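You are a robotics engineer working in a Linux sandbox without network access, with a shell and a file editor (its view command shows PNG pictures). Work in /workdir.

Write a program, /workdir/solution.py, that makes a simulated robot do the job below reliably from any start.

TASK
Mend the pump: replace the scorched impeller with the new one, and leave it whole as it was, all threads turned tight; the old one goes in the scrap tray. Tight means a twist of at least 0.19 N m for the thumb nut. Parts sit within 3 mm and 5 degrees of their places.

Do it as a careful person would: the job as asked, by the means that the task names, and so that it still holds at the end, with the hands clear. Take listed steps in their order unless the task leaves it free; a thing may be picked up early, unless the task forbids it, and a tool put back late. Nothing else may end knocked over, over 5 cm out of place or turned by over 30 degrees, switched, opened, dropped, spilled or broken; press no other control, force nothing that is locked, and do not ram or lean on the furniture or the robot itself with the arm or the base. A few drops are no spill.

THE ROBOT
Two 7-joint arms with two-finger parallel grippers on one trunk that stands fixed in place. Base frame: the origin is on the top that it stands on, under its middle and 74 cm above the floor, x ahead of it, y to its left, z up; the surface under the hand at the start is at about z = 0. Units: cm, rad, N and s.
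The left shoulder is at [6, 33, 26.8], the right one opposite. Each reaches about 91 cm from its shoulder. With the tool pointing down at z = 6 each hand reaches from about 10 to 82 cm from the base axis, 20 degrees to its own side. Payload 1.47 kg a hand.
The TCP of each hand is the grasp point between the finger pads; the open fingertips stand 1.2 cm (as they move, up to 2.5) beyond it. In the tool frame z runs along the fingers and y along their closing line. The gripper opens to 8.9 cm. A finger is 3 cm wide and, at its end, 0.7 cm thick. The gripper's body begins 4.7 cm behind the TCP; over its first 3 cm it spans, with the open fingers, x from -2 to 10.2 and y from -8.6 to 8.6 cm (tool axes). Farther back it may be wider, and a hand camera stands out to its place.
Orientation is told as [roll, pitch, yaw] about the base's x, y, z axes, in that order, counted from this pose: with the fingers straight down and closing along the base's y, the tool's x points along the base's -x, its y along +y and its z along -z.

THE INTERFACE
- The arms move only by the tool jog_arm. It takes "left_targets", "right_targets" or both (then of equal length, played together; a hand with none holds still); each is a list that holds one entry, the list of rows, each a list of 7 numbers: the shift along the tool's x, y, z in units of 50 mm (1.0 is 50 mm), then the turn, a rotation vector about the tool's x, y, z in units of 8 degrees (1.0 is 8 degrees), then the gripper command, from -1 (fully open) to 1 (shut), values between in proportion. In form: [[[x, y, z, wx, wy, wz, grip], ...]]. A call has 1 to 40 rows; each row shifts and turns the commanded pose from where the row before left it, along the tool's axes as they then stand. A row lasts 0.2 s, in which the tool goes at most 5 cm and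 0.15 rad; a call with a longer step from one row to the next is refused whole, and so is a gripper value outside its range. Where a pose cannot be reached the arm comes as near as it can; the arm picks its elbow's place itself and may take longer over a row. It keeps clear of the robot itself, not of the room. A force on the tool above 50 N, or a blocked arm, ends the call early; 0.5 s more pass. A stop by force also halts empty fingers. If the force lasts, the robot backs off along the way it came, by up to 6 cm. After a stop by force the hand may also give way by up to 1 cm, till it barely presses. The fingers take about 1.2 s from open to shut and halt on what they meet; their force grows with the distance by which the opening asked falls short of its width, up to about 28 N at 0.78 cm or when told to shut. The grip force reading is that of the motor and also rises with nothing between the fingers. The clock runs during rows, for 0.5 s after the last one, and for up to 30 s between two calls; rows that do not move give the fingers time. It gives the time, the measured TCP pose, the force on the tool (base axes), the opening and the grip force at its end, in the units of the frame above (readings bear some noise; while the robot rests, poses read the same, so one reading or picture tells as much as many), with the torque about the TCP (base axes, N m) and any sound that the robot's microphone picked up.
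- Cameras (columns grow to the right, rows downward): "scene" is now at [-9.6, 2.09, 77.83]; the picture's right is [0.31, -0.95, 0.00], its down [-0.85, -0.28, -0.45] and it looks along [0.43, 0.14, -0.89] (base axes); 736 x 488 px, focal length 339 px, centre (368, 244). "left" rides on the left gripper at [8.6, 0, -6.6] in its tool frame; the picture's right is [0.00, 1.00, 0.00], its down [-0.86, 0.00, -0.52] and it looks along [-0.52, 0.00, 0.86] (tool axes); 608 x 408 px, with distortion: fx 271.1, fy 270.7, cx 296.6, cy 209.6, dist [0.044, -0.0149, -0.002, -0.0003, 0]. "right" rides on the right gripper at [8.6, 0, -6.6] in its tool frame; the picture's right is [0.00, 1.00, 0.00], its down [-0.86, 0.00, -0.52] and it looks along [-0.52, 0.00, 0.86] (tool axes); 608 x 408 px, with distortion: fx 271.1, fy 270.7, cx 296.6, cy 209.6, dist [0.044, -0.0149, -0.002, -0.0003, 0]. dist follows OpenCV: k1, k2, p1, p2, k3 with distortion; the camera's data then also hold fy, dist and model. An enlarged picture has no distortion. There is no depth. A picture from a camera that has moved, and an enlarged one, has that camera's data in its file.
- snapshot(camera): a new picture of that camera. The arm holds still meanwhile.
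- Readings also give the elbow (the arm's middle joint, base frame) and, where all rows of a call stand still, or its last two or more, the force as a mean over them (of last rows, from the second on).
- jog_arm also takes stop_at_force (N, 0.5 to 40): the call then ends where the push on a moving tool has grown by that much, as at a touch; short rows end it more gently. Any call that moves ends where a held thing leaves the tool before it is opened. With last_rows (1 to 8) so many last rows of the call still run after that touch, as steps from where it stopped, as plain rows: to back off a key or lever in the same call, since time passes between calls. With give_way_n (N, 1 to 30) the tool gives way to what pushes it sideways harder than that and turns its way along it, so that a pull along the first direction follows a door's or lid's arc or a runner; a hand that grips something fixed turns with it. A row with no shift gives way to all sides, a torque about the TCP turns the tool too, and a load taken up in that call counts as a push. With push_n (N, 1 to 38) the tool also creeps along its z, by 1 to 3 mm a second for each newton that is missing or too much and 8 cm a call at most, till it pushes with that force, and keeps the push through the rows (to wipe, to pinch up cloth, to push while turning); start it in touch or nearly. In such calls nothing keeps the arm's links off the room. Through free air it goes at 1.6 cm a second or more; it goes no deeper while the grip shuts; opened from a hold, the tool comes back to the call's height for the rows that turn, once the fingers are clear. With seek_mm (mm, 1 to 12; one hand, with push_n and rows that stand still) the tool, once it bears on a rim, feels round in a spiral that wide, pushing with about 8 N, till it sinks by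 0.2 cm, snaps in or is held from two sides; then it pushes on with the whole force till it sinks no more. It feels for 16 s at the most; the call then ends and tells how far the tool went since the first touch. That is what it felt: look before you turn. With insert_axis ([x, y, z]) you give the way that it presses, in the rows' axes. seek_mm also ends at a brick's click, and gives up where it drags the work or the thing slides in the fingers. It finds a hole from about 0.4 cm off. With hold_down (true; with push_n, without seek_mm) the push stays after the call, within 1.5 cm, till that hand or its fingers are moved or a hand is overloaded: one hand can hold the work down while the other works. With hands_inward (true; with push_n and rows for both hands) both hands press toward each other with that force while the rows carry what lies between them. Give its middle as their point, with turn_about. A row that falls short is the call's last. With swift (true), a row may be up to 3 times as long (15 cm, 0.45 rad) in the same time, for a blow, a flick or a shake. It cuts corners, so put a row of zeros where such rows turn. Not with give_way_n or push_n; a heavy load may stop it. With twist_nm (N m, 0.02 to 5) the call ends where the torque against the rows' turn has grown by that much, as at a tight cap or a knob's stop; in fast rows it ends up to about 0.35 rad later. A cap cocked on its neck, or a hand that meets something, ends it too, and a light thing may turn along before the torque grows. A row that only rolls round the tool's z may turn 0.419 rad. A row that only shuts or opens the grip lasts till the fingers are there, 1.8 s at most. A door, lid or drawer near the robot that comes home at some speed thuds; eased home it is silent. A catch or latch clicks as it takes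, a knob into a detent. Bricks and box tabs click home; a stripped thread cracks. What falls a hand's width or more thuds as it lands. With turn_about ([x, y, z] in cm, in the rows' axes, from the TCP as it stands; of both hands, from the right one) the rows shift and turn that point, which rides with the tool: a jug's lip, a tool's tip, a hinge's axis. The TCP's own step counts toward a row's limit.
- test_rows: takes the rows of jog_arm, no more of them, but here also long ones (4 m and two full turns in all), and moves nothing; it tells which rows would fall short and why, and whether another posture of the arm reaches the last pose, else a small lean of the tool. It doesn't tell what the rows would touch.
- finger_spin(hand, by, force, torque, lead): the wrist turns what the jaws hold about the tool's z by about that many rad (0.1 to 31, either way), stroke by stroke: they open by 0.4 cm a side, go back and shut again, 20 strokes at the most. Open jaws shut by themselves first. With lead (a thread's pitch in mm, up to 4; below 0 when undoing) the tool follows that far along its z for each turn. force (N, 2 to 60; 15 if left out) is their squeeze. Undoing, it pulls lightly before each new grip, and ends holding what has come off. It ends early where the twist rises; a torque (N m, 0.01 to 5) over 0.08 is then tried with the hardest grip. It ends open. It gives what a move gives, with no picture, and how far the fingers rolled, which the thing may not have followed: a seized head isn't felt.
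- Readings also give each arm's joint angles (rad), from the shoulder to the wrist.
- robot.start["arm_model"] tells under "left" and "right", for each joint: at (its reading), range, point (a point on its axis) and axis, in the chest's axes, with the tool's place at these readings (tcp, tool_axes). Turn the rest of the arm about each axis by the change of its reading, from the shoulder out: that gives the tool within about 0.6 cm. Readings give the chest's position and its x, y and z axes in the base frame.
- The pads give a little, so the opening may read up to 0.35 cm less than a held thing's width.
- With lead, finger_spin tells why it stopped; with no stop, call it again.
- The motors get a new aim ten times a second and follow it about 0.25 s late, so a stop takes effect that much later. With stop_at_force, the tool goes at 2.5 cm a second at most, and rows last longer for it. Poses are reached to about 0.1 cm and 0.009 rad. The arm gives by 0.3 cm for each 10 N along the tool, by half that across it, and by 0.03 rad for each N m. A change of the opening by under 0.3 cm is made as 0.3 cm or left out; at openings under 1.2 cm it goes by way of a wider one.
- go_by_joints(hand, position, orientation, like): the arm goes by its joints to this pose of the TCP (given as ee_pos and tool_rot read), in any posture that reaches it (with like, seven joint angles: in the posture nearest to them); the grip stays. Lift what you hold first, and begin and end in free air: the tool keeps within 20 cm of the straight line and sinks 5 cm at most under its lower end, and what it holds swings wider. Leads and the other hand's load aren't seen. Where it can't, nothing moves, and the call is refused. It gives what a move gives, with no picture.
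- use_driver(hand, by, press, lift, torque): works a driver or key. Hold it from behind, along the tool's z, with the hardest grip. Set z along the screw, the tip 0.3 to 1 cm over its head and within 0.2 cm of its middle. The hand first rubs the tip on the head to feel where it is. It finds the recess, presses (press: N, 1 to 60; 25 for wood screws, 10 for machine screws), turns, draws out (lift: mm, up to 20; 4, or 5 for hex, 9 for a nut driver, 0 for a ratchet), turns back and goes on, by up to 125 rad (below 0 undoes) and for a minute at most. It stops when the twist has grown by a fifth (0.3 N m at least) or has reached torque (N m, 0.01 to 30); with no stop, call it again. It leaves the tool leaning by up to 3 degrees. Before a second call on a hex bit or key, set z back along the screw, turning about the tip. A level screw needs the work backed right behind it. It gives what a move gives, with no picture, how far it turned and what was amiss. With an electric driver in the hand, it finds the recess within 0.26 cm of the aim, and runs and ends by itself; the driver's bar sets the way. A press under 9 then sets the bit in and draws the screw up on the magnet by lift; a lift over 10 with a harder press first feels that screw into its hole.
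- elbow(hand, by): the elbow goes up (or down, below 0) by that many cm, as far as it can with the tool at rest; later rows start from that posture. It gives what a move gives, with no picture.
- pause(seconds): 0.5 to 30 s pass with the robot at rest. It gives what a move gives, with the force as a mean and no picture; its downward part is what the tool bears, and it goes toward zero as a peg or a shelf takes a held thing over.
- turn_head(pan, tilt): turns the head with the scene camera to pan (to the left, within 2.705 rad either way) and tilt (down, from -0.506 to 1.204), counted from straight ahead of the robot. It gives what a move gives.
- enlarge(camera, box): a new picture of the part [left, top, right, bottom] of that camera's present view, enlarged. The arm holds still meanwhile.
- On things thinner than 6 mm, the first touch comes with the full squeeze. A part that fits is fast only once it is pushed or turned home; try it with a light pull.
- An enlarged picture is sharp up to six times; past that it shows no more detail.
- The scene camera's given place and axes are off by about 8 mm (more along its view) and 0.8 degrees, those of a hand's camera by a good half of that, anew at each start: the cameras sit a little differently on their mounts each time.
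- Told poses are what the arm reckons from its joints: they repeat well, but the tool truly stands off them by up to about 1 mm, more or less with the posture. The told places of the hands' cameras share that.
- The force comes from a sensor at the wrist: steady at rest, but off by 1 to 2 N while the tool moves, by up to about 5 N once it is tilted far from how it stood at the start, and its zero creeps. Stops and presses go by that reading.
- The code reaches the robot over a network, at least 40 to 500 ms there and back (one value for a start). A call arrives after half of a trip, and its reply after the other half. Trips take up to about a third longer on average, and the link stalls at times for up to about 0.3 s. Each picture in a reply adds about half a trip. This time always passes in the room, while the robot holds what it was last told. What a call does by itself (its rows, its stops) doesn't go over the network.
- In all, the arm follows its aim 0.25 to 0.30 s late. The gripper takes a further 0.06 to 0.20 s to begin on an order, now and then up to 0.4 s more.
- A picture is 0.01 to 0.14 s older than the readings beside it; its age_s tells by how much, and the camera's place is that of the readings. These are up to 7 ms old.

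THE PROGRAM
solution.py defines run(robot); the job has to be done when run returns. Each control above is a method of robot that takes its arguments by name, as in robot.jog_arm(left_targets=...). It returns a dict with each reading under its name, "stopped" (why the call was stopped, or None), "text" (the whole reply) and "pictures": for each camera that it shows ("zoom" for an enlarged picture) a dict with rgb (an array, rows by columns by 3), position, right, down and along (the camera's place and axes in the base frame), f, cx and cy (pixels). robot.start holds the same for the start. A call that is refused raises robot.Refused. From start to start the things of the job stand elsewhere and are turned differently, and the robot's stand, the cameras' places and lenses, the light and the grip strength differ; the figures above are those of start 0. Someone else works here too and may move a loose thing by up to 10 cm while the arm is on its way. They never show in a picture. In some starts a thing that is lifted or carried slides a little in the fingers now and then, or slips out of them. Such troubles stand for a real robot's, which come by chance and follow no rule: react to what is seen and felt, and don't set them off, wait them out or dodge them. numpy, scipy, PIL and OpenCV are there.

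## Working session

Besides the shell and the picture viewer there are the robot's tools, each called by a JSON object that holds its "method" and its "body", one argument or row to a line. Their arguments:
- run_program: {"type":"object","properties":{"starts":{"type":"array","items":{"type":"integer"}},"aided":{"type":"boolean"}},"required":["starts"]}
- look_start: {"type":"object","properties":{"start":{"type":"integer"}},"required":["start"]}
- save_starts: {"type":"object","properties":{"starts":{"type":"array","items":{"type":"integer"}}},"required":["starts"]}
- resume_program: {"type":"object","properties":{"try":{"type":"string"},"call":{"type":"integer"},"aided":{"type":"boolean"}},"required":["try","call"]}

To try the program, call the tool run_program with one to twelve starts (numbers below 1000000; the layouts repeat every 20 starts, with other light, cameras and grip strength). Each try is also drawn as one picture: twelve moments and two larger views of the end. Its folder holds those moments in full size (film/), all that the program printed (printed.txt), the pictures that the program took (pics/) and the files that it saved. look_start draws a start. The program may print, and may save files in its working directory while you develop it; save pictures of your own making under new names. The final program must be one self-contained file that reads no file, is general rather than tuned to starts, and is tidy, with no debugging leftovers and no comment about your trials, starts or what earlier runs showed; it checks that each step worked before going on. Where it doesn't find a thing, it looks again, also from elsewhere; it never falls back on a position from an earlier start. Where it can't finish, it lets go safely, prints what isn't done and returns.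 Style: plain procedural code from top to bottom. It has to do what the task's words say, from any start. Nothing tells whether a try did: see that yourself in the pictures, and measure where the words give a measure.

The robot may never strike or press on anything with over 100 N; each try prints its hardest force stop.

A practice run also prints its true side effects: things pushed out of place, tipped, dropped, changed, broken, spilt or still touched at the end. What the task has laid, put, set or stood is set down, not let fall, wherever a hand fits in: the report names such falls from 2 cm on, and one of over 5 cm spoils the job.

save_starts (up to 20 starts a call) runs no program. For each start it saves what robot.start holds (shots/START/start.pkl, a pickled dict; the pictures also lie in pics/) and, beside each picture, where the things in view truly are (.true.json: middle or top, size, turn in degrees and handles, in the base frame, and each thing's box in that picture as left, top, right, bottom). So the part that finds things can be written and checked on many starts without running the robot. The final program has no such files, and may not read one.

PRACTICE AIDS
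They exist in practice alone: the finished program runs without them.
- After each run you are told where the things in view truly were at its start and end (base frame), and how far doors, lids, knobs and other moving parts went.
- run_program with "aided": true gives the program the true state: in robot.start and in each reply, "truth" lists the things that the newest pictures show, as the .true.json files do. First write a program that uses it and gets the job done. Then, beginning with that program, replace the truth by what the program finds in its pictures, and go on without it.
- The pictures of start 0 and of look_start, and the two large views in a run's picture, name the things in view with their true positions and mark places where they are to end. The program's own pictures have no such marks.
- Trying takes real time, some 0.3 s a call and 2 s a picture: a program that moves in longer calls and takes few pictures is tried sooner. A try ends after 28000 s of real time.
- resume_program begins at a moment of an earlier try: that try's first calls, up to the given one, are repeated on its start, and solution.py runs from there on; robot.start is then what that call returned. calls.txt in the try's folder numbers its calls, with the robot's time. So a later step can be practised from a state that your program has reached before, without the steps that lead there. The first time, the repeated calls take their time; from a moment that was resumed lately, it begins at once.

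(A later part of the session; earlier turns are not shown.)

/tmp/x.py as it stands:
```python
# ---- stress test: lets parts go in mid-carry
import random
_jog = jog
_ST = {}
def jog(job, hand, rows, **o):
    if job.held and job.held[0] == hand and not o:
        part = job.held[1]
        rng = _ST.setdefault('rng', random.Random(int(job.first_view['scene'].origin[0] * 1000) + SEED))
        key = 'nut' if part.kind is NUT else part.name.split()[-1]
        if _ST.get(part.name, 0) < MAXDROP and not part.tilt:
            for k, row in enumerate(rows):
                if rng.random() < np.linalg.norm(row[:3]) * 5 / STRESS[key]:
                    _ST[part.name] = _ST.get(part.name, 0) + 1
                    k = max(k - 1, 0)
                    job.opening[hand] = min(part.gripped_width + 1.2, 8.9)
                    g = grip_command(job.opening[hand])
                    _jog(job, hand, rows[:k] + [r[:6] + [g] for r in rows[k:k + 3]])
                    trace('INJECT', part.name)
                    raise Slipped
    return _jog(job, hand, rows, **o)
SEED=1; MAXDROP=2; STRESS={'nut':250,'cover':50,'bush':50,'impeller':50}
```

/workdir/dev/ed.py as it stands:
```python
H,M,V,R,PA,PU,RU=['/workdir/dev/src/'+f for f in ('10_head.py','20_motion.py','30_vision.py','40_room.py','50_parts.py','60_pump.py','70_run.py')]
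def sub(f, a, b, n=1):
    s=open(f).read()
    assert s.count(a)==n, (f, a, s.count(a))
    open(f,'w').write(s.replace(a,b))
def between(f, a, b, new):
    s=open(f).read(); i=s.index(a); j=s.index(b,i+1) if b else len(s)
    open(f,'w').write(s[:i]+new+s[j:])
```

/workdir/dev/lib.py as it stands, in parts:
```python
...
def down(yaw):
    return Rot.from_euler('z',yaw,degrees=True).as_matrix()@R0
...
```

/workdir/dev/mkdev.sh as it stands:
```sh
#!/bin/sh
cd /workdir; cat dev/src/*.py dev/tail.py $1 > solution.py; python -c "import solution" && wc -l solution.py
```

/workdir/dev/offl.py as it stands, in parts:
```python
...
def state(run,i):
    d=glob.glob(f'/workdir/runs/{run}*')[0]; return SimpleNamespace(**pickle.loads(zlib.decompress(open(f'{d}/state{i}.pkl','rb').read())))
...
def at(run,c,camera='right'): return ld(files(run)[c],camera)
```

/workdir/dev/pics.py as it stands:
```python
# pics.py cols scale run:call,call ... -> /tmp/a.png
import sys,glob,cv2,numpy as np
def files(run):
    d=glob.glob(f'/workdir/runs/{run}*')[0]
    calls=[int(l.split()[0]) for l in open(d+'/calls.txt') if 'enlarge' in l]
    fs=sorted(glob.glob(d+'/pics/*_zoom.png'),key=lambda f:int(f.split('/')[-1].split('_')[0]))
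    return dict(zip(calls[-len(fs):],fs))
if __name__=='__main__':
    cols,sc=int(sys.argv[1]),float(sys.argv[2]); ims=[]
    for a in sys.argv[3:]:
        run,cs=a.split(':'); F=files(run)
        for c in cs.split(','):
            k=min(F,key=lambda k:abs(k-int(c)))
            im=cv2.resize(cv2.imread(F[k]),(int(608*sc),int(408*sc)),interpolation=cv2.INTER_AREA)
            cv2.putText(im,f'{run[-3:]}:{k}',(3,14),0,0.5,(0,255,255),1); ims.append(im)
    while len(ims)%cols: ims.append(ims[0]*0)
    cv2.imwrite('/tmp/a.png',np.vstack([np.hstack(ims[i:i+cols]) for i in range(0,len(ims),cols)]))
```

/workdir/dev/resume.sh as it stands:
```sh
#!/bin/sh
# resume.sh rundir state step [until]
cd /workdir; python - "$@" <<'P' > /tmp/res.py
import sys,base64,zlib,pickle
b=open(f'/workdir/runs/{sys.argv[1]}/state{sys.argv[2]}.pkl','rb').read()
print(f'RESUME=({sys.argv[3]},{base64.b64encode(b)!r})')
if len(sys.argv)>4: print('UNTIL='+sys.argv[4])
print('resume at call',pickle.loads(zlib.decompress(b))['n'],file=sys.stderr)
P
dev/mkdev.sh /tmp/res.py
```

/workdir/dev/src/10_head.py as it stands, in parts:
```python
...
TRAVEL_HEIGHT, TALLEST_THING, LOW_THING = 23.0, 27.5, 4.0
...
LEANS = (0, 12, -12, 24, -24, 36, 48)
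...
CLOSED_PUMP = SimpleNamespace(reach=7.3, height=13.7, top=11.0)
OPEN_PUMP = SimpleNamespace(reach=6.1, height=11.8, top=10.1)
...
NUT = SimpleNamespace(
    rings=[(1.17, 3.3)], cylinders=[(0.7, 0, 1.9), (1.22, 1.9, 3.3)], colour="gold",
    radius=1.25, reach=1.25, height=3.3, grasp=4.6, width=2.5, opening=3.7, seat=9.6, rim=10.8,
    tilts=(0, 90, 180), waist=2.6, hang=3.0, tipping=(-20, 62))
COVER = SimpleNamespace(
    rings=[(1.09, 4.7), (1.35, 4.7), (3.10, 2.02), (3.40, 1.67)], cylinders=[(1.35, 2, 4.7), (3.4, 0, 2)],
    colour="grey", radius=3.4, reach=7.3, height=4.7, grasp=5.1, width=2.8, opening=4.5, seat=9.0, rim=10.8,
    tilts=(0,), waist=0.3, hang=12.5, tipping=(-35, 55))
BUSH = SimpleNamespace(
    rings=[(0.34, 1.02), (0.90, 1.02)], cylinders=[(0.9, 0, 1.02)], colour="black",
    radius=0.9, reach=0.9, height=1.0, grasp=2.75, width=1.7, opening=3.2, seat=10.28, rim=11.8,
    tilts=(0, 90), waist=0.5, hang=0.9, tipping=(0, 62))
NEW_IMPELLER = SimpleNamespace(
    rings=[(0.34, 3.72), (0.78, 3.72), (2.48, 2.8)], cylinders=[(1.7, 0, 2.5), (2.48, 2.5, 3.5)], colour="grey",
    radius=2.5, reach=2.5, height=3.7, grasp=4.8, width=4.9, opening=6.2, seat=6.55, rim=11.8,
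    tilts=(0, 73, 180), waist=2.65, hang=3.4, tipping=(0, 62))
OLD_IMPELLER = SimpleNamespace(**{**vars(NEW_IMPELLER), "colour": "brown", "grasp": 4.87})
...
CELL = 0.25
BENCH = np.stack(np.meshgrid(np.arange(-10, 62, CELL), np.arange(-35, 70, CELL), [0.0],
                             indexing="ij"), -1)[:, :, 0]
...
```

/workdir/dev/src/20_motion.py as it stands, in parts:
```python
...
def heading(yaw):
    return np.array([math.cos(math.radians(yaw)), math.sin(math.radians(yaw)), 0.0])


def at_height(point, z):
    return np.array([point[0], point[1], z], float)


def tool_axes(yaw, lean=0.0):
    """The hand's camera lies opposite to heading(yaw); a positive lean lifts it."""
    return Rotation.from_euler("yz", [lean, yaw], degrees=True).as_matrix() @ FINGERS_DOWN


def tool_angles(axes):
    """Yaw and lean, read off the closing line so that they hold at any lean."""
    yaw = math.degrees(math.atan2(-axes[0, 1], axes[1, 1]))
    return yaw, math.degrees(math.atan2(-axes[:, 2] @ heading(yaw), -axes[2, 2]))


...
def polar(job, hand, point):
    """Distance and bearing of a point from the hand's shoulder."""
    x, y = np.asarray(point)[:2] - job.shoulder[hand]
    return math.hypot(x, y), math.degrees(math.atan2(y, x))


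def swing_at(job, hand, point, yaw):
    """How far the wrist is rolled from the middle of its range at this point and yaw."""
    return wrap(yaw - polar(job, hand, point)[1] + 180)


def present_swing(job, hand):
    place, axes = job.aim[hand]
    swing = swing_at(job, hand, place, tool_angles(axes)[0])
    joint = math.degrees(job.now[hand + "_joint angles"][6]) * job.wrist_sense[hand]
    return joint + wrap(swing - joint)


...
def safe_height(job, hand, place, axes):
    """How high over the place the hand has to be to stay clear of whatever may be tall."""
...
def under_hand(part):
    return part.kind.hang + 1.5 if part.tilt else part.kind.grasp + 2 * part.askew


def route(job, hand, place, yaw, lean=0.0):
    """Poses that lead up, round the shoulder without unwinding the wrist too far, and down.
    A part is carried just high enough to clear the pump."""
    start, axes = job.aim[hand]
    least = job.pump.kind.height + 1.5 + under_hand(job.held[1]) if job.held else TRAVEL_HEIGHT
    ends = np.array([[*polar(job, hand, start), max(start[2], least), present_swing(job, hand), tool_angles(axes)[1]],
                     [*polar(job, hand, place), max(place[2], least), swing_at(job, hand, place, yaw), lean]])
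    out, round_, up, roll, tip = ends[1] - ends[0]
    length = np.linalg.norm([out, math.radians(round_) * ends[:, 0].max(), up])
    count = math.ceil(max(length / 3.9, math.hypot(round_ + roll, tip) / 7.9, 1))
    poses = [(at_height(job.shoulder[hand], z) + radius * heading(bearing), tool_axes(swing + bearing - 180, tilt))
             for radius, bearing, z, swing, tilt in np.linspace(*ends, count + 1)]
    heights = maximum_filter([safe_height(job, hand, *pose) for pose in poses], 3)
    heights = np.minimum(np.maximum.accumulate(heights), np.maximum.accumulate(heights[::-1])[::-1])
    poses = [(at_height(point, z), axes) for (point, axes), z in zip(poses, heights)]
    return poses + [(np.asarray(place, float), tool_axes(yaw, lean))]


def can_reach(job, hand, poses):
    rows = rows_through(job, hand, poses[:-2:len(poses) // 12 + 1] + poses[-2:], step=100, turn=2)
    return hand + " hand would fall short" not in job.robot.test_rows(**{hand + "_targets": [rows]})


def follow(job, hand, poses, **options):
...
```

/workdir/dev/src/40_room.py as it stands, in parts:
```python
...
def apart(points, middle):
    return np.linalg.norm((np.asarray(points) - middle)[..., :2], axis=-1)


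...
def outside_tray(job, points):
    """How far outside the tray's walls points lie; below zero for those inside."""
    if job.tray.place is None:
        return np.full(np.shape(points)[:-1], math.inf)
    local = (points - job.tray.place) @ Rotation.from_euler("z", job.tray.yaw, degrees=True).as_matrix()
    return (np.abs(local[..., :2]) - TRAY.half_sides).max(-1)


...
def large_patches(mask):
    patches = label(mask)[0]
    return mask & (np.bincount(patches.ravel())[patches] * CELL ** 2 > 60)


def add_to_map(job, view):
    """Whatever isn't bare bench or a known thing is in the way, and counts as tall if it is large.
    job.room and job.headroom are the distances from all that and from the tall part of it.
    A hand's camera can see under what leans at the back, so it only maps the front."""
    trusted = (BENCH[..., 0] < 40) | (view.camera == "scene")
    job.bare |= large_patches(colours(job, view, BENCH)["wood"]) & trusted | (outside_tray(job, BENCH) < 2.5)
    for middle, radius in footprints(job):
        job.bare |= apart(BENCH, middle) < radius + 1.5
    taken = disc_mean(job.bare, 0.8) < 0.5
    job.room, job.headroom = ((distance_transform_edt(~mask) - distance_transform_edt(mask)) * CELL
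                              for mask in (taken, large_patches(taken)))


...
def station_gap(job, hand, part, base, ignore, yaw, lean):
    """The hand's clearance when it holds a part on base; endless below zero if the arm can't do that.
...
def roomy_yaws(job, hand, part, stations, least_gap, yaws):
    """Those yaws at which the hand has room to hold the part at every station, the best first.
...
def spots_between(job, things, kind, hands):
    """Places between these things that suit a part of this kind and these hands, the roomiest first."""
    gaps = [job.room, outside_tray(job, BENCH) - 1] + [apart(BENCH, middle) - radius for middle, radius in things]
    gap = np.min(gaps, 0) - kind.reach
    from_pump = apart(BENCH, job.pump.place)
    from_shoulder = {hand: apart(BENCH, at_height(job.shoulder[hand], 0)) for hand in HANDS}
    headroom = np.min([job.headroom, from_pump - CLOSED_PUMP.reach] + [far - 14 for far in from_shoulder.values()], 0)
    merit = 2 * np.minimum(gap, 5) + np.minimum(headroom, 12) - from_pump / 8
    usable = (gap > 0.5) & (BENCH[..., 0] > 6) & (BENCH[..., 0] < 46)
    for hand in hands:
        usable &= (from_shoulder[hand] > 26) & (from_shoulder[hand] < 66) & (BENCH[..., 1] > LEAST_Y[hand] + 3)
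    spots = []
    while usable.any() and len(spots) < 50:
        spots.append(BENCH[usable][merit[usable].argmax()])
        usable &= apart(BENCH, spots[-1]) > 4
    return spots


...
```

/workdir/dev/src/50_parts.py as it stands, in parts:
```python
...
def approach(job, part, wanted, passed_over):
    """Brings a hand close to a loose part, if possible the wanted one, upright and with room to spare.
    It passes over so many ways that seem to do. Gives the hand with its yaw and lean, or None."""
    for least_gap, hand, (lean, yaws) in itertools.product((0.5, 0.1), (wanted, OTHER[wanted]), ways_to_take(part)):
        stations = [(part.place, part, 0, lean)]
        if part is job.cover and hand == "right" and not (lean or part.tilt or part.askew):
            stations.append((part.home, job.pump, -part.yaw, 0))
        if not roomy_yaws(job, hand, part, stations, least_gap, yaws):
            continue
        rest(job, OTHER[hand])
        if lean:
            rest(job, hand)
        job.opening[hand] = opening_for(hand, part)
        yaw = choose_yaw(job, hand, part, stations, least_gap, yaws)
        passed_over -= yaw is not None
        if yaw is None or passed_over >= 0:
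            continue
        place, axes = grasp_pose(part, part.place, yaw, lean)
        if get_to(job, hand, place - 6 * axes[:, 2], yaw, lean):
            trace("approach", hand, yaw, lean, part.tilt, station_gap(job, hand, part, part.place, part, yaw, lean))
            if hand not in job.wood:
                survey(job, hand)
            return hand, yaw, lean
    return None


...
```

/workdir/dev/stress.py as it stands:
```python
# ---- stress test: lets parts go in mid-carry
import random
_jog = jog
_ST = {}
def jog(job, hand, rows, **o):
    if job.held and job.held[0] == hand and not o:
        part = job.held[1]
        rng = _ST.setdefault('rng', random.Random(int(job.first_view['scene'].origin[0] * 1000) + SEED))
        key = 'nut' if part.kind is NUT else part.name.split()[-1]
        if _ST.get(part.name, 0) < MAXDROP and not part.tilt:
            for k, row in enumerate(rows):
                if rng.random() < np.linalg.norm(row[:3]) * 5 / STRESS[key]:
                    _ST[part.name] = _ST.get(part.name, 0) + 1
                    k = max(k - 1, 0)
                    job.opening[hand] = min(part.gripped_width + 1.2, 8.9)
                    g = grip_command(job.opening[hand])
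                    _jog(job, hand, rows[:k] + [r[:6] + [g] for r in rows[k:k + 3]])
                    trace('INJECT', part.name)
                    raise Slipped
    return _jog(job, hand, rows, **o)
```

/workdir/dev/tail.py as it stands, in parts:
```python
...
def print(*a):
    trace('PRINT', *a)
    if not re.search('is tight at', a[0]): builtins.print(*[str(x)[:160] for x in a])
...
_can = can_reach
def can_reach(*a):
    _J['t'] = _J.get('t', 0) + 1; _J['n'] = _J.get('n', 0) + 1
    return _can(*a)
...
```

```bash
cd /workdir/dev; cat > /tmp/e.py <<'E'
from ed import *
between(M,'def route(job','def can_reach','''def route(job, hand, place, yaw, lean=0.0):
    """Poses that lead up, round the shoulder without unwinding the wrist too far, and down. The way bends
    inwards if that keeps it lower. A part is carried just high enough to clear the pump."""
    start, axes = job.aim[hand]
    least = job.pump.kind.height + 1.5 + under_hand(job.held[1]) if job.held else TRAVEL_HEIGHT
    ends = np.array([[*polar(job, hand, start), max(start[2], least), present_swing(job, hand), tool_angles(axes)[1]],
                     [*polar(job, hand, place), max(place[2], least), swing_at(job, hand, place, yaw), lean]])
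    out, round_, up, roll, tip = ends[1] - ends[0]
    arc = abs(math.radians(round_)) * ends[:, 0].max()
    count = math.ceil(max(np.linalg.norm([out, arc, up]) / 3.9, math.hypot(round_ + roll, tip) / 7.9, 1))
    ways = []
    for bend in (0, min(arc / 8, 4), min(arc / 4, 8)):
        stages = np.linspace(*ends, count + 1)
        stages[:, 0] -= np.clip(stages[:, 0] - 28, 0, bend * np.sin(np.linspace(0, np.pi, count + 1)).clip(0))
        poses = [(at_height(job.shoulder[hand], z) + radius * heading(bearing), tool_axes(swing + bearing - 180, tilt))
                 for radius, bearing, z, swing, tilt in stages]
        heights = maximum_filter([safe_height(job, hand, *pose) for pose in poses], 3)
        heights = np.minimum(np.maximum.accumulate(heights), np.maximum.accumulate(heights[::-1])[::-1])
        ways.append((heights.mean() + bend / 8, [(at_height(point, z), axes) for (point, axes), z in zip(poses, heights)]))
    return min(ways, key=lambda way: way[0])[1] + [(np.asarray(place, float), tool_axes(yaw, lean))]


''')
sub(R,'''    job.room and job.headroom are the distances from all that and from the tall part of it.''','''    job.room and job.headroom are the distances from the low and from the tall part of that.''')
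sub(R,'''    job.room, job.headroom = ((distance_transform_edt(~mask) - distance_transform_edt(mask)) * CELL
                              for mask in (taken, large_patches(taken)))''','''    tall = large_patches(taken)
    job.room, job.headroom = ((distance_transform_edt(~mask) - distance_transform_edt(mask)) * CELL
                              for mask in (taken & ~tall, tall))''')
sub(R,'''    gaps = [job.room, outside_tray(job, BENCH) - 1] + [apart(BENCH, middle) - radius for middle, radius in things]''',
'''    gaps = [job.room, job.headroom, outside_tray(job, BENCH) - 1]
    gaps += [apart(BENCH, middle) - radius for middle, radius in things]''')
sub(PA,'itertools.product((0.5, 0.1), (wanted','itertools.product((0.5, 0.3, 0.1), (wanted')
E
PYTHONPATH=. python /tmp/e.py
cat >> offl.py <<'E'
def load(run,i):
    job=state(run,i)
    for part in job.parts:
        part.kind = next(k for k in (NUT, COVER, BUSH, NEW_IMPELLER, OLD_IMPELLER) if k.colour == part.kind.colour and k.seat == part.kind.seat)
    job.pump.kind = CLOSED_PUMP if job.cover.where == 'pump' else OPEN_PUMP
    return job
E
cat > /tmp/t.py <<'E'
exec(open('/workdir/dev/offl.py').read())
job=load('044_start610','5r')
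add_to_map(job,at('044_start610',277,'scene'))
b=job.bush
for lean in LEANS:
    print(lean,[(round(y),round(station_gap(job,'right',b,b.place,b,y,lean),2)) for y in roomy_yaws(job,'right',b,[(b.place,b,0,lean)],-0.1,None)])
job.aim['right']=(np.array([23.5,13,16.]),tool_axes(100)); job.held=('right',b); job.now['right_joint angles'][6]=np.radians(-150)*job.wrist_sense['right']
t=time.time(); r=route(job,'right',np.array([31.25,-26.25,9]),120); print(time.time()-t); print(np.array([p for p,a in r]).round(0).tolist())
print(distance_transform_edt(np.ones((5,5),bool)))
E
python /tmp/t.py
```

```text
0 [(348, np.float64(-0.01))]
12 []
-12 [(348, np.float64(0.27)), (363, np.float64(0.14)), (333, np.float64(0.05)), (378, np.float64(-0.02))]
24 []
-24 [(348, np.float64(0.2)), (363, np.float64(0.23)), (378, np.float64(0.07))]
36 [(153, np.float64(-0.08)), (138, np.float64(-0.08)), (123, np.float64(-0.1))]
48 [(153, np.float64(0.02))]
0.009999275207519531
[[23.0, 13.0, 16.0], [25.0, 9.0, 16.0], [26.0, 4.0, 16.0], [27.0, 0.0, 24.0], [28.0, -4.0, 26.0], [28.0, -7.0, 26.0], [28.0, -10.0, 26.0], [28.0, -13.0, 24.0], [28.0, -16.0, 24.0], [29.0, -17.0, 24.0], [30.0, -19.0, 24.0], [31.0, -20.0, 24.0], [32.0, -22.0, 24.0], [32.0, -24.0, 24.0], [31.0, -26.0, 24.0], [31.0, -26.0, 9.0]]
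[[1.   1.41 2.24 3.16 4.12]
 [2.   2.24 2.83 3.61 4.47]
 [3.   3.16 3.61 4.24 5.  ]
 [4.   4.12 4.47 5.   5.66]
 [5.   5.1  5.39 5.83 6.4 ]]
```

```bash
cd /workdir; dev/resume.sh 044_start610 5r 5 6
```

```text
1689 solution.pyresume at call 290
```

{"method": "resume_program", "body": {
  "try": "044_start610",
  "call": 290
}}

```text
start 610: the program ran to its end; ended at 552 s after 64 calls; force stops 0; side effects: none; picture: runs/045_start610/film.png
truly, at the start (base frame, cm): new impeller middle [21.2, 1.6, 1.8], turned -164.0 degrees; pump cover middle [24.6, 12.5, 11.4], turned -90.0 degrees; thumb nut middle [28.7, 13.0, 11.3], turned -90.0 degrees; thumb nut middle [21.3, 17.7, 11.3], turned -90.0 degrees; thumb nut middle [20.5, 8.7, 11.3], turned -90.0 degrees; scrap top [25.1, 47.3, 0.4], turned -125.0 degrees; pump leaflet middle [49.1, 11.1, 13.3], turned -101.0 degrees; scrap tray middle [25.1, 47.3, 1.3], turned -125.0 degrees; copper elbow middle [41.5, 60.0, 1.4], turned 130.0 degrees
truly, at the end (base frame, cm): new impeller middle [21.2, 1.6, 1.8], turned -164.0 degrees; thrust bush middle [7.7, 10.2, 0.5], turned 73.0 degrees; pump cover middle [24.8, -15.0, 2.4], turned -133.0 degrees; thumb nut middle [15.5, -4.0, 1.7], turned 138.0 degrees; thumb nut middle [35.3, -20.1, 1.7], turned 85.0 degrees; thumb nut middle [32.9, 27.3, 1.7], turned -20.0 degrees; scorched impeller middle [23.5, 13.0, 8.4], turned -90.0 degrees; scrap top [25.1, 47.3, 0.4], turned -125.0 degrees; tool box lid middle [60.4, -36.0, 16.7], turned to -0.0 degrees (shut 0.0, open 105.0); tool box middle [60.5, -36.0, 6.2], turned -88.0 degrees; chiller plate middle [30.5, -41.4, 1.5], turned 0.0 degrees; chiller plate middle [30.5, -49.6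, 1.5], turned 0.0 degrees; plate rest middle [30.5, -53.7, 0.6], turned -90.0 degrees
truly, parts that move: tool box lid turns from 0 (shut) to 105 (open) degrees: -0 at the start, -0 to -0 on the way, -0 at the end
The pump is mended and the old impeller lies in the scrap tray.
```

```bash
cd /workdir/dev; ./L 045_start610 130; python pics.py 3 0.8 045_start610:294,300,303,306,312,330
```

```text
[290 438s] ===== 5 take off the thrust bush tests 0
[294 440s] sight thrust bush [36.38 0.92 -0. -0. ] 0.98 0.83
[299 462s] approach right 348.15 -12 0 0.27
[300 462s] sight thrust bush [36.29 0.87 -0. -0. ] 0.93 0.97
[304 469s] grip thrust bush 0.81 0.0
[310 474s] sight thrust bush [36.26 0.81 -0. -0. ] 0.95 0.88
[315 494s] approach right 348.17 -12 0 0.27
[316 494s] sight thrust bush [36.26 0.88 -0. -0. ] 0.89 1.0
[319 500s] grip thrust bush None 1.68
[327 515s] set down thrust bush -0.06 0.11
[330 518s] sight thrust bush [ 31.37 -26.27 -0. -0. ] 0.93 0.99
[334 520s] sight thrust bush [ 31.35 -26.26 -0. -0. ] 0.95 0.74
[337 523s] approach right 254.89 0 0 3.76
[338 523s] sight thrust bush [ 31.35 -26.25 -0. 0. ] 0.94 0.88
[341 528s] grip thrust bush None 1.64
[349 543s] set down thrust bush 0.01 0.26
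[352 546s] sight thrust bush [ 7.8 10.14 -0. -0. ] 0.9 0.86
[352 546s] PRINT The pump is mended and the old impeller lies in the scrap tray.
```

View /tmp/a.png

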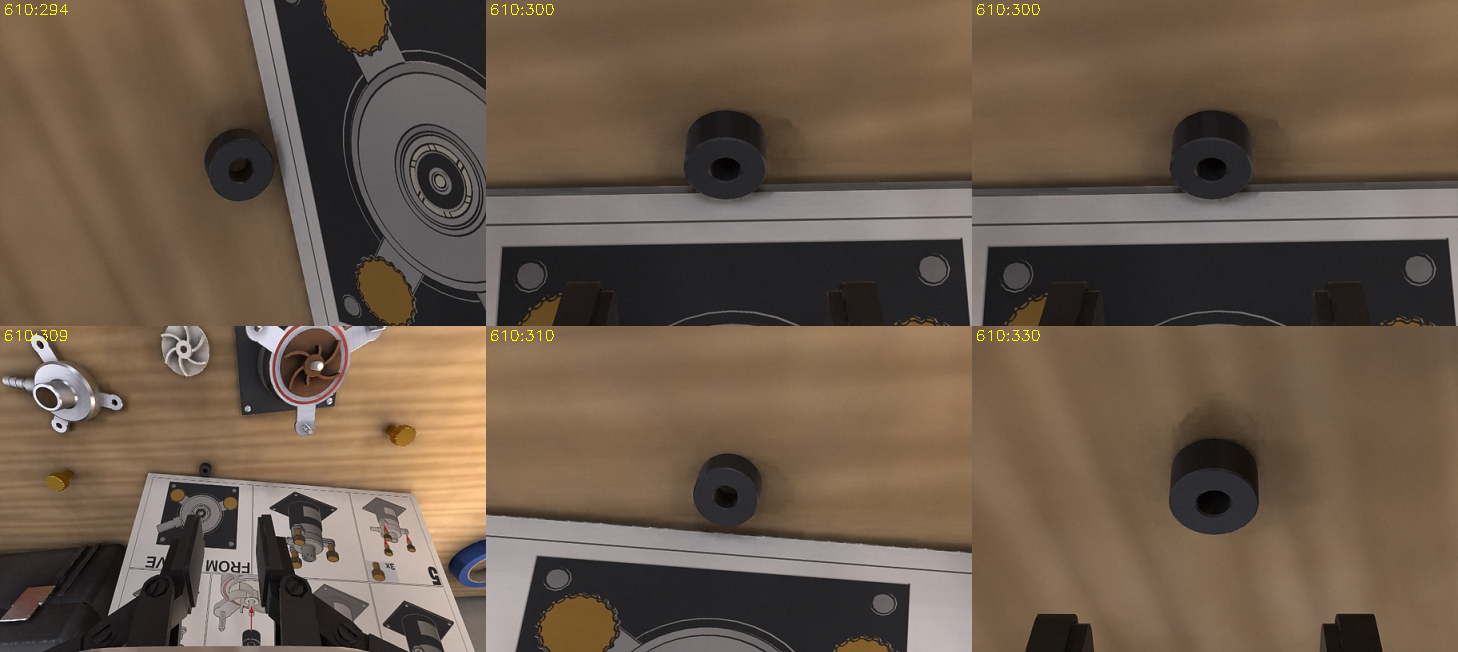

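```bash
cd /workdir; (cat dev/stress.py; echo "SEED=2; MAXDROP=1; STRESS={'nut':80,'cover':35,'bush':35,'impeller':35}") > /tmp/x.py; dev/mkdev.sh /tmp/x.py
```

```text
1708 solution.py
```

{"method": "run_program", "body": {
  "starts": [612,613,614,615,616,617,618,619,620,621]
}}

```text
start 612: the program ran to its end; ended at 2194 s after 1107 calls; force stops 0; side effects: none; picture: runs/046_start612/film.png
truly, at the start (base frame, cm): new impeller middle [38.8, 0.7, 1.8], turned 75.0 degrees; thrust bush middle [28.5, 18.0, 10.8], turned -90.0 degrees; pump cover middle [29.6, 17.6, 11.4], turned -90.0 degrees; thumb nut middle [33.7, 18.0, 11.3], turned -90.0 degrees; thumb nut middle [26.3, 22.7, 11.3], turned -90.0 degrees; thumb nut middle [25.5, 13.7, 11.3], turned -90.0 degrees; pump leaflet middle [61.6, 21.2, 13.3], turned -91.0 degrees; copper elbow middle [46.5, 65.0, 1.4], turned 130.0 degrees
truly, at the end (base frame, cm): pump cover middle [29.6, 17.6, 11.4], turned -90.0 degrees; thumb nut middle [33.7, 18.0, 11.3], turned -157.0 degrees; thumb nut middle [26.3, 22.7, 11.3], turned -133.0 degrees; thumb nut middle [25.5, 13.7, 11.3], turned 132.0 degrees; scorched impeller middle [20.0, 51.1, 2.5], turned 63.0 degrees; tool box lid middle [65.4, -31.0, 16.7], turned to -0.0 degrees (shut 0.0, open 105.0); chiller plate middle [35.5, -36.4, 1.5], turned 0.0 degrees; chiller plate middle [35.5, -44.6, 1.5], turned 0.0 degrees; plate rest middle [35.5, -48.7, 0.6], turned -90.0 degrees; tool box middle [65.5, -31.0, 6.2], turned -88.0 degrees
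truly, parts that move: tool box lid turns from 0 (shut) to 105 (open) degrees: -0 at the start, -0 to -0 on the way, -0 at the end
The cover has slipped out of the hand.
The cover has slipped out of the hand.
The old impeller has slipped out of the hand.
The new impeller has slipped out of the hand.
The thrust bush has slipped out of the hand.
The first thumb nut has slipped out of the hand.
The second thumb nut has slipped out of the hand.
The pump is mended and the old impeller lies in the scrap tray.

start 613: the program ran to its end; ended at 776 s after 586 calls; force stops 0; side effects: none; picture: runs/046_start613/film.png
truly, at the start (base frame, cm): new impeller middle [3.3, 10.2, 1.8], turned -73.0 degrees; pump cover middle [19.6, 7.6, 11.4], turned -90.0 degrees; thumb nut middle [23.7, 8.0, 11.3], turned -90.0 degrees; thumb nut middle [16.3, 12.7, 11.3], turned -90.0 degrees; thumb nut middle [15.5, 3.7, 11.3], turned -90.0 degrees; scrap top [26.2, 37.8, 0.4], turned -65.0 degrees; copper elbow middle [36.5, 55.0, 1.4], turned 130.0 degrees; pump leaflet middle [53.7, 10.0, 13.3], turned -79.0 degrees; masking tape middle [56.0, 47.0, 1.3], turned -65.0 degrees; scrap tray middle [26.2, 37.8, 1.3], turned -65.0 degrees
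truly, at the end (base frame, cm): new impeller middle [23.6, -26.9, 2.6], turned 5.0 degrees; thrust bush middle [32.5, -18.2, 0.5], turned -165.0 degrees; pump cover middle [22.7, -18.2, 2.4], turned -108.0 degrees; thumb nut middle [35.3, -11.5, 1.7], turned -41.0 degrees; thumb nut middle [33.9, -4.0, 1.7], turned -3.0 degrees; thumb nut middle [30.3, 23.3, 1.7], turned 112.0 degrees; scorched impeller middle [25.7, 35.6, 2.2], turned -101.0 degrees; scrap top [26.2, 37.8, 0.4], turned -65.0 degrees; tool box lid middle [55.4, -41.0, 16.7], turned to -0.0 degrees (shut 0.0, open 105.0); tool box middle [55.5, -41.0, 6.2], turned -88.0 degrees; chiller plate middle [25.5, -46.4, 1.5], turned 0.0 degrees
truly, parts that move: tool box lid turns from 0 (shut) to 105 (open) degrees: -0 at the start, -0 to -0 on the way, -0 at the end
The new impeller has slipped out of the hand.
The new impeller has slipped out of the hand.
The new impeller has slipped out of the hand.
Stopped: the new impeller was not found. Not done: fit the new impeller; fit the thrust bush; fit the cover; run the first thumb nut down; run the second thumb

start 614: the program ran to its end; ended at 1719 s after 1543 calls; force stops 0; side effects: none; picture: runs/046_start614/film.png
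truly, at the start (base frame, cm): new impeller middle [31.9, -9.5, 1.8], turned -111.0 degrees; thrust bush middle [28.5, 3.0, 10.8], turned -90.0 degrees; pump cover middle [29.6, 2.5, 11.4], turned -90.0 degrees; thumb nut middle [33.7, 3.0, 11.3], turned -90.0 degrees; thumb nut middle [26.3, 7.7, 11.3], turned -90.0 degrees; thumb nut middle [25.5, -1.3, 11.3], turned -90.0 degrees; scrap top [37.7, 17.9, 0.4], turned 132.0 degrees; scrap tray middle [37.7, 17.9, 1.3], turned 132.0 degrees; pump leaflet middle [65.5, 3.8, 13.3], turned -87.0 degrees
truly, at the end (base frame, cm): new impeller middle [28.5, 2.9, 8.4], turned -94.0 degrees; thrust bush middle [52.0, -41.4, 0.8], turned 139.0 degrees; pump cover middle [13.2, 15.1, 2.4], turned -50.0 degrees; thumb nut middle [13.8, -8.0, 1.7], turned 162.0 degrees; thumb nut middle [43.7, -9.1, 1.7], turned -121.0 degrees; thumb nut middle [41.3, -16.3, 1.7], turned -81.0 degrees; scorched impeller middle [38.2, 17.8, 2.2], turned -106.0 degrees; scrap top [37.7, 17.9, 0.4], turned 132.0 degrees; tool box lid middle [65.4, -46.0, 16.7], turned to -0.0 degrees (shut 0.0, open 105.0); chiller plate middle [35.5, -51.4, 1.5], turned 0.0 degrees; tool box middle [65.5, -46.0, 6.2], turned -88.0 degrees
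truly, parts that move: tool box lid turns from 0 (shut) to 105 (open) degrees: -0 at the start, -0 to -0 on the way, -0 at the end
The cover has slipped out of the hand.
The thrust bush has slipped out of the hand.
Stopped: the thrust bush could not be picked up. Not done: fit the thrust bush; fit the cover; run the first thumb nut down; run the second thumb nut down; run

start 615: the program ran to its end; ended at 2152 s after 1075 calls; force stops 0; side effects: wp worn was dropped, not set down; wp nut3 was dropped, not set down; wp nut1 was dropped, not set down; picture: runs/046_start615/film.png
truly, at the start (base frame, cm): new impeller middle [18.6, 1.8, 1.8], turned -59.0 degrees; thrust bush middle [28.5, 13.0, 10.8], turned -90.0 degrees; pump cover middle [29.6, 12.5, 11.4], turned -90.0 degrees; thumb nut middle [33.7, 13.0, 11.3], turned -90.0 degrees; thumb nut middle [26.3, 17.7, 11.3], turned -90.0 degrees; thumb nut middle [25.5, 8.7, 11.3], turned -90.0 degrees; scorched impeller middle [28.5, 13.0, 8.4], turned -90.0 degrees; pump leaflet middle [57.2, 14.8, 13.3], turned -79.0 degrees; copper elbow middle [46.5, 60.0, 1.4], turned 130.0 degrees; scrap tray middle [23.4, 42.6, 1.3], turned -76.0 degrees; masking tape middle [66.0, 52.0, 1.3], turned -65.0 degrees; outlet fitting middle [10.5, 64.0, 1.4], turned -3.0 degrees
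truly, at the end (base frame, cm): pump cover middle [29.6, 12.6, 11.4], turned -90.0 degrees; thumb nut middle [33.7, 13.0, 11.3], turned -157.0 degrees; thumb nut middle [26.3, 17.7, 11.3], turned 27.0 degrees; thumb nut middle [25.5, 8.7, 11.3], turned -84.0 degrees; scorched impeller middle [23.7, 42.8, 2.2], turned -129.0 degrees; scrap top [23.4, 42.5, 0.4], turned -76.0 degrees; tool box lid middle [65.4, -36.0, 16.7], turned to -0.0 degrees (shut 0.0, open 105.0); chiller plate middle [35.5, -41.4, 1.5], turned 0.0 degrees; chiller plate middle [35.5, -49.6, 1.5], turned 0.0 degrees; tool box middle [65.5, -36.0, 6.2], turned -88.0 degrees; plate rest middle [35.5, -53.7, 0.6], turned -90.0 degrees
truly, parts that move: tool box lid turns from 0 (shut) to 105 (open) degrees: -0 at the start, -0 to -0 on the way, -0 at the end
The third thumb nut has slipped out of the hand.
The old impeller has slipped out of the hand.
The old impeller has slipped out of the hand.
The thrust bush has slipped out of the hand.
The cover has slipped out of the hand.
The first thumb nut has slipped out of the hand.
The first thumb nut has slipped out of the hand.
The second thumb nut has slipped out of the hand.
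The third thumb nut has slipped out of the hand.
The pump is mended and the old impeller lies in the scrap tray.

start 616: the program ran to its end; ended at 1147 s after 755 calls; force stops 0; side effects: none; picture: runs/046_start616/film.png
truly, at the start (base frame, cm): new impeller middle [21.8, -5.7, 1.8], turned 55.0 degrees; pump cover middle [29.6, 7.5, 11.4], turned -90.0 degrees; thumb nut middle [33.7, 8.0, 11.3], turned -90.0 degrees; thumb nut middle [26.3, 12.7, 11.3], turned -90.0 degrees; thumb nut middle [25.5, 3.7, 11.3], turned -90.0 degrees; scrap top [26.5, 43.9, 0.4], turned -96.0 degrees; pump leaflet middle [62.3, 8.5, 13.3], turned -76.0 degrees; scrap tray middle [26.5, 43.9, 1.3], turned -96.0 degrees; copper elbow middle [46.5, 55.0, 1.4], turned 130.0 degrees
truly, at the end (base frame, cm): pump cover middle [29.6, 7.6, 11.4], turned -90.0 degrees; thumb nut middle [33.7, 8.0, 11.3], turned -153.0 degrees; thumb nut middle [26.3, 12.7, 11.3], turned 22.0 degrees; thumb nut middle [25.5, 3.7, 11.3], turned 103.0 degrees; scorched impeller middle [25.9, 43.9, 2.6], turned -144.0 degrees; scrap top [26.5, 43.9, 0.4], turned -96.0 degrees; tool box lid middle [65.4, -41.0, 16.7], turned to -0.0 degrees (shut 0.0, open 105.0); chiller plate middle [35.5, -46.4, 1.5], turned 0.0 degrees; tool box middle [65.5, -41.0, 6.2], turned -88.0 degrees; chiller plate middle [35.5, -54.6, 1.5], turned 0.0 degrees
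truly, parts that move: tool box lid turns from 0 (shut) to 105 (open) degrees: -0 at the start, -0 to -0 on the way, -0 at the end
The thrust bush has slipped out of the hand.
The thrust bush has slipped out of the hand.
The old impeller has slipped out of the hand.
The cover has slipped out of the hand.
The second thumb nut has slipped out of the hand.
The second thumb nut has slipped out of the hand.
The second thumb nut has slipped out of the hand.
The pump is mended and the old impeller lies in the scrap tray.

start 617: the program ran to its end; ended at 623 s after 386 calls; force stops 0; side effects: none; picture: runs/046_start617/film.png
truly, at the start (base frame, cm): new impeller middle [34.4, 1.0, 1.8], turned 7.0 degrees; pump cover middle [24.6, 12.5, 11.4], turned -90.0 degrees; thumb nut middle [28.7, 13.0, 11.3], turned -90.0 degrees; thumb nut middle [21.3, 17.7, 11.3], turned -90.0 degrees; thumb nut middle [20.5, 8.7, 11.3], turned -90.0 degrees; scrap top [24.1, 48.3, 0.4], turned -121.0 degrees; pump leaflet middle [58.8, 9.5, 13.3], turned -91.0 degrees; scrap tray middle [24.1, 48.3, 1.3], turned -121.0 degrees; copper elbow middle [41.5, 60.0, 1.4], turned 130.0 degrees
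truly, at the end (base frame, cm): new impeller middle [34.4, 1.0, 1.8], turned 7.0 degrees; pump cover middle [24.6, 12.5, 11.4], turned -90.0 degrees; thumb nut middle [28.7, 13.0, 11.3], turned -90.0 degrees; thumb nut middle [32.8, -10.4, 1.1], turned -109.0 degrees; thumb nut middle [20.5, 8.7, 11.3], turned -90.0 degrees; scrap top [24.1, 48.3, 0.4], turned -121.0 degrees; tool box lid middle [60.4, -36.0, 16.7], turned to -0.0 degrees (shut 0.0, open 105.0); tool box middle [60.5, -36.0, 6.2], turned -88.0 degrees; chiller plate middle [30.5, -41.4, 1.5], turned 0.0 degrees; chiller plate middle [30.5, -49.6, 1.5], turned 0.0 degrees; plate rest middle [30.5, -53.7, 0.6], turned -90.0 degrees
truly, parts that move: tool box lid turns from 0 (shut) to 105 (open) degrees: -0 at the start, -0 to -0 on the way, -0 at the end
The first thumb nut has slipped out of the hand.
The first thumb nut has slipped out of the hand.
The first thumb nut has slipped out of the hand.
The first thumb nut has slipped out of the hand.
The first thumb nut has slipped out of the hand.
The first thumb nut has slipped out of the hand.
Stopped: the part keeps slipping out of the hand. Not done: take off the first thumb nut; take off the second thumb nut; take off the third thumb nut; take off

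start 618: the program ran to its end; ended at 670 s after 456 calls; force stops 0; side effects: none; picture: runs/046_start618/film.png
truly, at the start (base frame, cm): thrust bush middle [28.5, 18.0, 10.8], turned -90.0 degrees; pump cover middle [29.6, 17.5, 11.4], turned -90.0 degrees; thumb nut middle [33.7, 18.0, 11.3], turned -90.0 degrees; thumb nut middle [26.3, 22.7, 11.3], turned -90.0 degrees; thumb nut middle [25.5, 13.7, 11.3], turned -90.0 degrees; copper elbow middle [46.5, 65.0, 1.4], turned 130.0 degrees; scrap tray middle [20.6, 52.5, 1.3], turned -78.0 degrees; pump leaflet middle [57.4, 14.3, 13.3], turned -95.0 degrees; outlet fitting middle [10.5, 69.0, 1.4], turned -3.0 degrees; masking tape middle [66.0, 57.0, 1.3], turned -65.0 degrees
truly, at the end (base frame, cm): new impeller middle [23.4, 45.1, 2.1], turned -47.0 degrees; thrust bush middle [22.2, -10.5, 0.5], turned -101.0 degrees; pump cover middle [32.7, -1.9, 2.4], turned -105.0 degrees; thumb nut middle [17.0, -5.3, 1.7], turned -69.0 degrees; thumb nut middle [16.9, 2.5, 1.7], turned -180.0 degrees; thumb nut middle [12.6, 9.0, 1.7], turned -109.0 degrees; scorched impeller middle [19.8, 52.9, 2.6], turned -103.0 degrees; tool box lid middle [65.4, -31.0, 16.7], turned to -0.0 degrees (shut 0.0, open 105.0); chiller plate middle [35.5, -36.4, 1.5], turned 0.0 degrees; chiller plate middle [35.5, -44.6, 1.5], turned 0.0 degrees; plate rest middle [35.5, -48.7, 0.6], turned -90.0 degrees; tool box middle [65.5, -31.0, 6.2], turned -88.0 degrees
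truly, parts that move: tool box lid turns from 0 (shut) to 105 (open) degrees: -0 at the start, -0 to -0 on the way, -0 at the end
The thrust bush has slipped out of the hand.
The old impeller has slipped out of the hand.
The new impeller has slipped out of the hand.
Stopped: no hand can get at the new impeller. Not done: fit the new impeller; fit the thrust bush; fit the cover; run the first thumb nut down; run the second t

start 619: the program ran to its end; ended at 503 s after 299 calls; force stops 0; side effects: none; picture: runs/046_start619/film.png
truly, at the start (base frame, cm): new impeller middle [34.2, -6.7, 1.8], turned 83.0 degrees; thrust bush middle [28.5, 18.0, 10.8], turned -90.0 degrees; pump cover middle [29.6, 17.6, 11.4], turned -90.0 degrees; thumb nut middle [33.7, 18.0, 11.3], turned -90.0 degrees; thumb nut middle [26.3, 22.7, 11.3], turned -90.0 degrees; thumb nut middle [25.5, 13.7, 11.3], turned -90.0 degrees; scrap top [27.8, 47.6, 0.4], turned -103.0 degrees; pump leaflet middle [53.0, 14.8, 13.3], turned -95.0 degrees; scrap tray middle [27.8, 47.6, 1.3], turned -103.0 degrees
truly, at the end (base frame, cm): new impeller middle [34.2, -6.7, 1.8], turned 83.0 degrees; pump cover middle [29.6, 17.6, 11.4], turned -90.0 degrees; thumb nut middle [33.7, 18.0, 11.3], turned -90.0 degrees; thumb nut middle [27.9, -12.5, 1.7], turned -133.0 degrees; thumb nut middle [17.9, 1.7, 1.7], turned 161.0 degrees; scrap top [27.8, 47.6, 0.4], turned -103.0 degrees; tool box lid middle [65.4, -31.0, 16.7], turned to -0.0 degrees (shut 0.0, open 105.0); chiller plate middle [35.5, -36.4, 1.5], turned 0.0 degrees; chiller plate middle [35.5, -44.6, 1.5], turned 0.0 degrees; plate rest middle [35.5, -48.7, 0.6], turned -90.0 degrees; tool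 box middle [65.5, -31.0, 6.2], turned -88.0 degrees
truly, parts that move: tool box lid turns from 0 (shut) to 105 (open) degrees: -0 at the start, -0 to -0 on the way, -0 at the end
The second thumb nut has slipped out of the hand.
The second thumb nut has slipped out of the hand.
Stopped: the hand has no room to turn the third thumb nut. Not done: take off the third thumb nut; take off the cover; take off the thrust bush; lay the old imp

start 620: the program ran to its end; ended at 970 s after 623 calls; force stops 0; side effects: wp nut3 was dropped, not set down; wp nut1 was dropped, not set down; wp impeller was dropped, not set down; wp nut2 was dropped, not set down; picture: runs/046_start620/film.png
truly, at the start (base frame, cm): new impeller middle [24.5, 10.9, 1.8], turned -118.0 degrees; pump cover middle [19.6, 2.6, 11.4], turned -90.0 degrees; thumb nut middle [23.7, 3.0, 11.3], turned -90.0 degrees; thumb nut middle [16.3, 7.7, 11.3], turned -90.0 degrees; thumb nut middle [15.5, -1.3, 11.3], turned -90.0 degrees; scrap top [25.6, 27.4, 0.4], turned -99.0 degrees; pump leaflet middle [51.0, 6.3, 13.3], turned -81.0 degrees; copper elbow middle [36.5, 50.0, 1.4], turned 130.0 degrees; scrap tray middle [25.6, 27.4, 1.3], turned -99.0 degrees; masking tape middle [56.0, 42.0, 1.3], turned -65.0 degrees
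truly, at the end (base frame, cm): new impeller middle [35.3, 24.7, 2.1], turned -48.0 degrees; pump cover middle [19.6, 2.5, 11.4], turned -90.0 degrees; thumb nut middle [31.8, 11.9, 1.7], turned 15.0 degrees; thumb nut middle [36.7, -7.9, 1.7], turned -65.0 degrees; thumb nut middle [33.6, -25.9, 1.7], turned 179.0 degrees; scrap top [25.1, 27.4, 0.4], turned -100.0 degrees; tool box lid middle [55.4, -46.0, 16.7], turned to -0.0 degrees (shut 0.0, open 105.0); tool box middle [55.5, -46.0, 6.2], turned -88.0 degrees; chiller plate middle [25.5, -51.4, 1.5], turned 0.0 degrees
truly, parts that move: tool box lid turns from 0 (shut) to 105 (open) degrees: -0 at the start, -0 to -0 on the way, -0 at the end
The first thumb nut has slipped out of the hand.
The second thumb nut has slipped out of the hand.
The third thumb nut has slipped out of the hand.
The new impeller has slipped out of the hand.
Stopped: the cover's place on the pump is out of reach. Not done: take off the cover; take off the thrust bush; lay the old impeller in the scrap tray; fit the

start 621: the program ran to its end; ended at 562 s after 316 calls; force stops 0; side effects: none; picture: runs/046_start621/film.png
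truly, at the start (base frame, cm): new impeller middle [15.2, 11.1, 1.8], turned 125.0 degrees; thrust bush middle [23.5, 8.0, 10.8], turned -90.0 degrees; pump cover middle [24.6, 7.6, 11.4], turned -90.0 degrees; thumb nut middle [28.7, 8.0, 11.3], turned -90.0 degrees; thumb nut middle [21.3, 12.7, 11.3], turned -90.0 degrees; thumb nut middle [20.5, 3.7, 11.3], turned -90.0 degrees; scorched impeller middle [23.5, 8.0, 8.4], turned -90.0 degrees; scrap top [32.5, 25.7, 0.4], turned 125.0 degrees; copper elbow middle [41.5, 55.0, 1.4], turned 130.0 degrees; scrap tray middle [32.5, 25.7, 1.3], turned 125.0 degrees; pump leaflet middle [62.5, 5.7, 13.3], turned -89.0 degrees
truly, at the end (base frame, cm): new impeller middle [15.2, 11.1, 1.8], turned 125.0 degrees; thrust bush middle [23.5, 8.0, 10.8], turned -90.0 degrees; pump cover middle [24.6, 7.6, 11.4], turned -90.0 degrees; thumb nut middle [28.7, 8.0, 11.3], turned -90.0 degrees; thumb nut middle [34.6, 28.7, 1.6], turned 135.0 degrees; thumb nut middle [20.5, 3.7, 11.3], turned -90.0 degrees; scrap top [32.9, 26.1, 0.4], turned 125.0 degrees; tool box lid middle [60.4, -41.0, 16.7], turned to -0.0 degrees (shut 0.0, open 105.0); tool box middle [60.5, -41.0, 6.2], turned -88.0 degrees; chiller plate middle [30.5, -46.4, 1.5], turned 0.0 degrees; chiller plate middle [30.5, -54.6, 1.5], turned 0.0 degrees
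truly, parts that move: tool box lid turns from 0 (shut) to 105 (open) degrees: -0 at the start, -0 to -0 on the way, -0 at the end
The first thumb nut has slipped out of the hand.
Stopped: the first thumb nut was not found. Not done: take off the first thumb nut; take off the second thumb nut; take off the third thumb nut; take off the co
```

```bash
cd /workdir/dev; for s in 613 617 618; do echo "## $s"; ./L 046_start$s 120 | grep -v ' down \[\|shape 0.78\|has slipped' | tail -22; done
```

```text
## 613
[468 622s] sight new impeller [ 23.48 -27.48 -0. 0. ] 0.15 0.96
[472 624s] sight new impeller [ 22.19 -16.18 0. 0. ] 0.28 0.85
[476 626s] sight new impeller [ 18.17 -18.78 0. 0. ] 0.49 0.49
[483 633s] sight new impeller [ 23.83 -27.74 0. 0. ] 0.24 0.88
[487 635s] sight new impeller [ 20.27 -12.78 0. -0. ] 0.47 0.47
[491 638s] sight new impeller [47.62 -8.12 0. 0. ] 0.33 0.44
[498 648s] sight new impeller [ 26.3 -19.99 0. -0. ] 0.5 0.47
[502 652s] sight new impeller [ 1.12 5.44 -0. -0. ] 0.12 0.19
[506 654s] sight new impeller [14.32 1.78 -0. 0. ] 0.43 0.43
[513 664s] sight new impeller [13.26 12.38 0. -0. ] 0.44 0.57
[517 666s] sight new impeller [22.18 12.46 0. -0. ] 0.38 0.49
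[521 669s] sight new impeller [47.74 -8.11 0. 0. ] 0.31 0.44
[528 679s] sight new impeller [ 3.13 1.86 0. -0. ] 0.17 0.86
[532 681s] sight new impeller [-3.39 4.25 -0. -0. ] 0.2 0.39
[536 683s] sight new impeller [14.22 1.9 0. 0. ] 0.45 0.56
[554 729s] sight new impeller [ 23.42 -26.27 0. -0. ] 0.16 1.0
[558 731s] sight new impeller [ 23.89 -27.38 -0. -0. ] 0.2 0.94
[562 734s] sight new impeller [ 1.24 -5.45 0. 0. ] 0.25 0.38
[576 768s] sight new impeller [ 23.61 -27.41 -0. -0. ] 0.19 0.97
[580 770s] sight new impeller [ 20.55 -16.81 -0. -0. ] 0.27 0.86
[584 771s] sight new impeller [ 16.98 -19.16 0. -0. ] 0.4 0.47
[584 771s] PRINT Stopped: the new impeller was not found. Not done: fit the new impeller; fit the thrust bush; fit the c
## 617
[337 552s] shape 0.9 (90, 330, array([37.12, -9.66, 0. ]))
[342 561s] approach right 330 -20 90 1.74
[345 567s] grip first nut None 2.49
[350 574s] STOP stopped in row 14 (right hand): the held thing left the tool; the commanded pose is now the measured one
[350 574s] TEXT heard: thud
[350 574s] SLIP at [23.05 -7.5 19.63] width 0.0
[356 580s] sight first nut [23.02 -6.56 -0. 0. ] 0.4 0.78
[356 580s] shape 0.81 (90, 135, array([24.41, -7.96, 0. ]))
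[356 580s] FOUND first nut bench [24.41 -7.96 0. ] 90
[356 580s] ===== 1 take off the first nut tests 64
[360 583s] sight first nut [23.09 -6.52 -0. -0. ] 0.44 0.78
[360 583s] shape 0.82 (90, 130, array([24.35, -7.93, 0. ]))
[365 595s] approach right 130 -20 90 3.72
[368 600s] grip first nut None 2.49
[373 608s] STOP stopped in row 13 (right hand): the held thing left the tool; the commanded pose is now the measured one
[373 608s] TEXT heard: thud
[373 608s] SLIP at [25.13 -9.05 19.64] width 0.0
[379 613s] sight first nut [24.68 -9.85 0. 0. ] 0.0 0.0
[384 617s] sight first nut [ 34.23 -10.36 -0. -0. ] 0.56 1.0
[384 617s] shape 0.88 (90, 175, array([ 33.84, -10.45, 0. ]))
[384 617s] FOUND first nut bench [ 33.84 -10.45 0. ] 90
[384 617s] PRINT Stopped: the part keeps slipping out of the hand. Not done: take off the first nut; take off the second
## 618
[377 572s] grip old impeller None 5.42
[382 580s] tray left (array([22.31, 50.33, 0.4 ]), (151.7409732566365), 0) [20.47 52.74 0. ] 1.0
[385 582s] tray left (array([20.47, 52.74, 0.4 ]), (158.7690328254512), 0) [20.31 52.83 0. ] 1.0
[389 595s] set down old impeller -2.37 0.65
[393 599s] ===== 7 fit the new impeller tests 99
[400 615s] sight new impeller [20.27 34.02 0. 0. ] 0.9 1.0
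[417 620s] approach right 407.98 0 0 0.8
[418 620s] sight new impeller [20.25 34.03 0. -0. ] 0.92 1.0
[421 627s] grip new impeller None 4.93
[425 631s] INJECT new impeller
[425 631s] SLIP at [28.45 18.02 19.6 ] width 6.17
[431 635s] sight new impeller [28.9 18.35 6.55 0. ] 0.43 0.44
[435 636s] sight new impeller [27.39 17.26 9.63 0. ] 0.55 0.47
[440 639s] sight new impeller [23.11 22.34 0. -0. ] 0.41 0.57
[444 642s] sight new impeller [34.82 20.17 0. 0. ] 0.12 0.38
[450 656s] sight new impeller [23.26 45.25 0.63 0. ] 0.44 0.9
[450 656s] shape 0.8 (73, 40, array([22.88, 45.18, 0. ]))
[450 656s] FOUND new impeller bench [22.88 45.18 0. ] 73
[450 656s] ===== 7 fit the new impeller tests 122
[454 658s] sight new impeller [23.25 45.31 0.35 0. ] 0.44 0.92
[454 658s] shape 0.8 (73, 40, array([22.85, 45.19, 0. ]))
[454 658s] PRINT Stopped: no hand can get at the new impeller. Not done: fit the new impeller; fit the thrust bush; fit 
```

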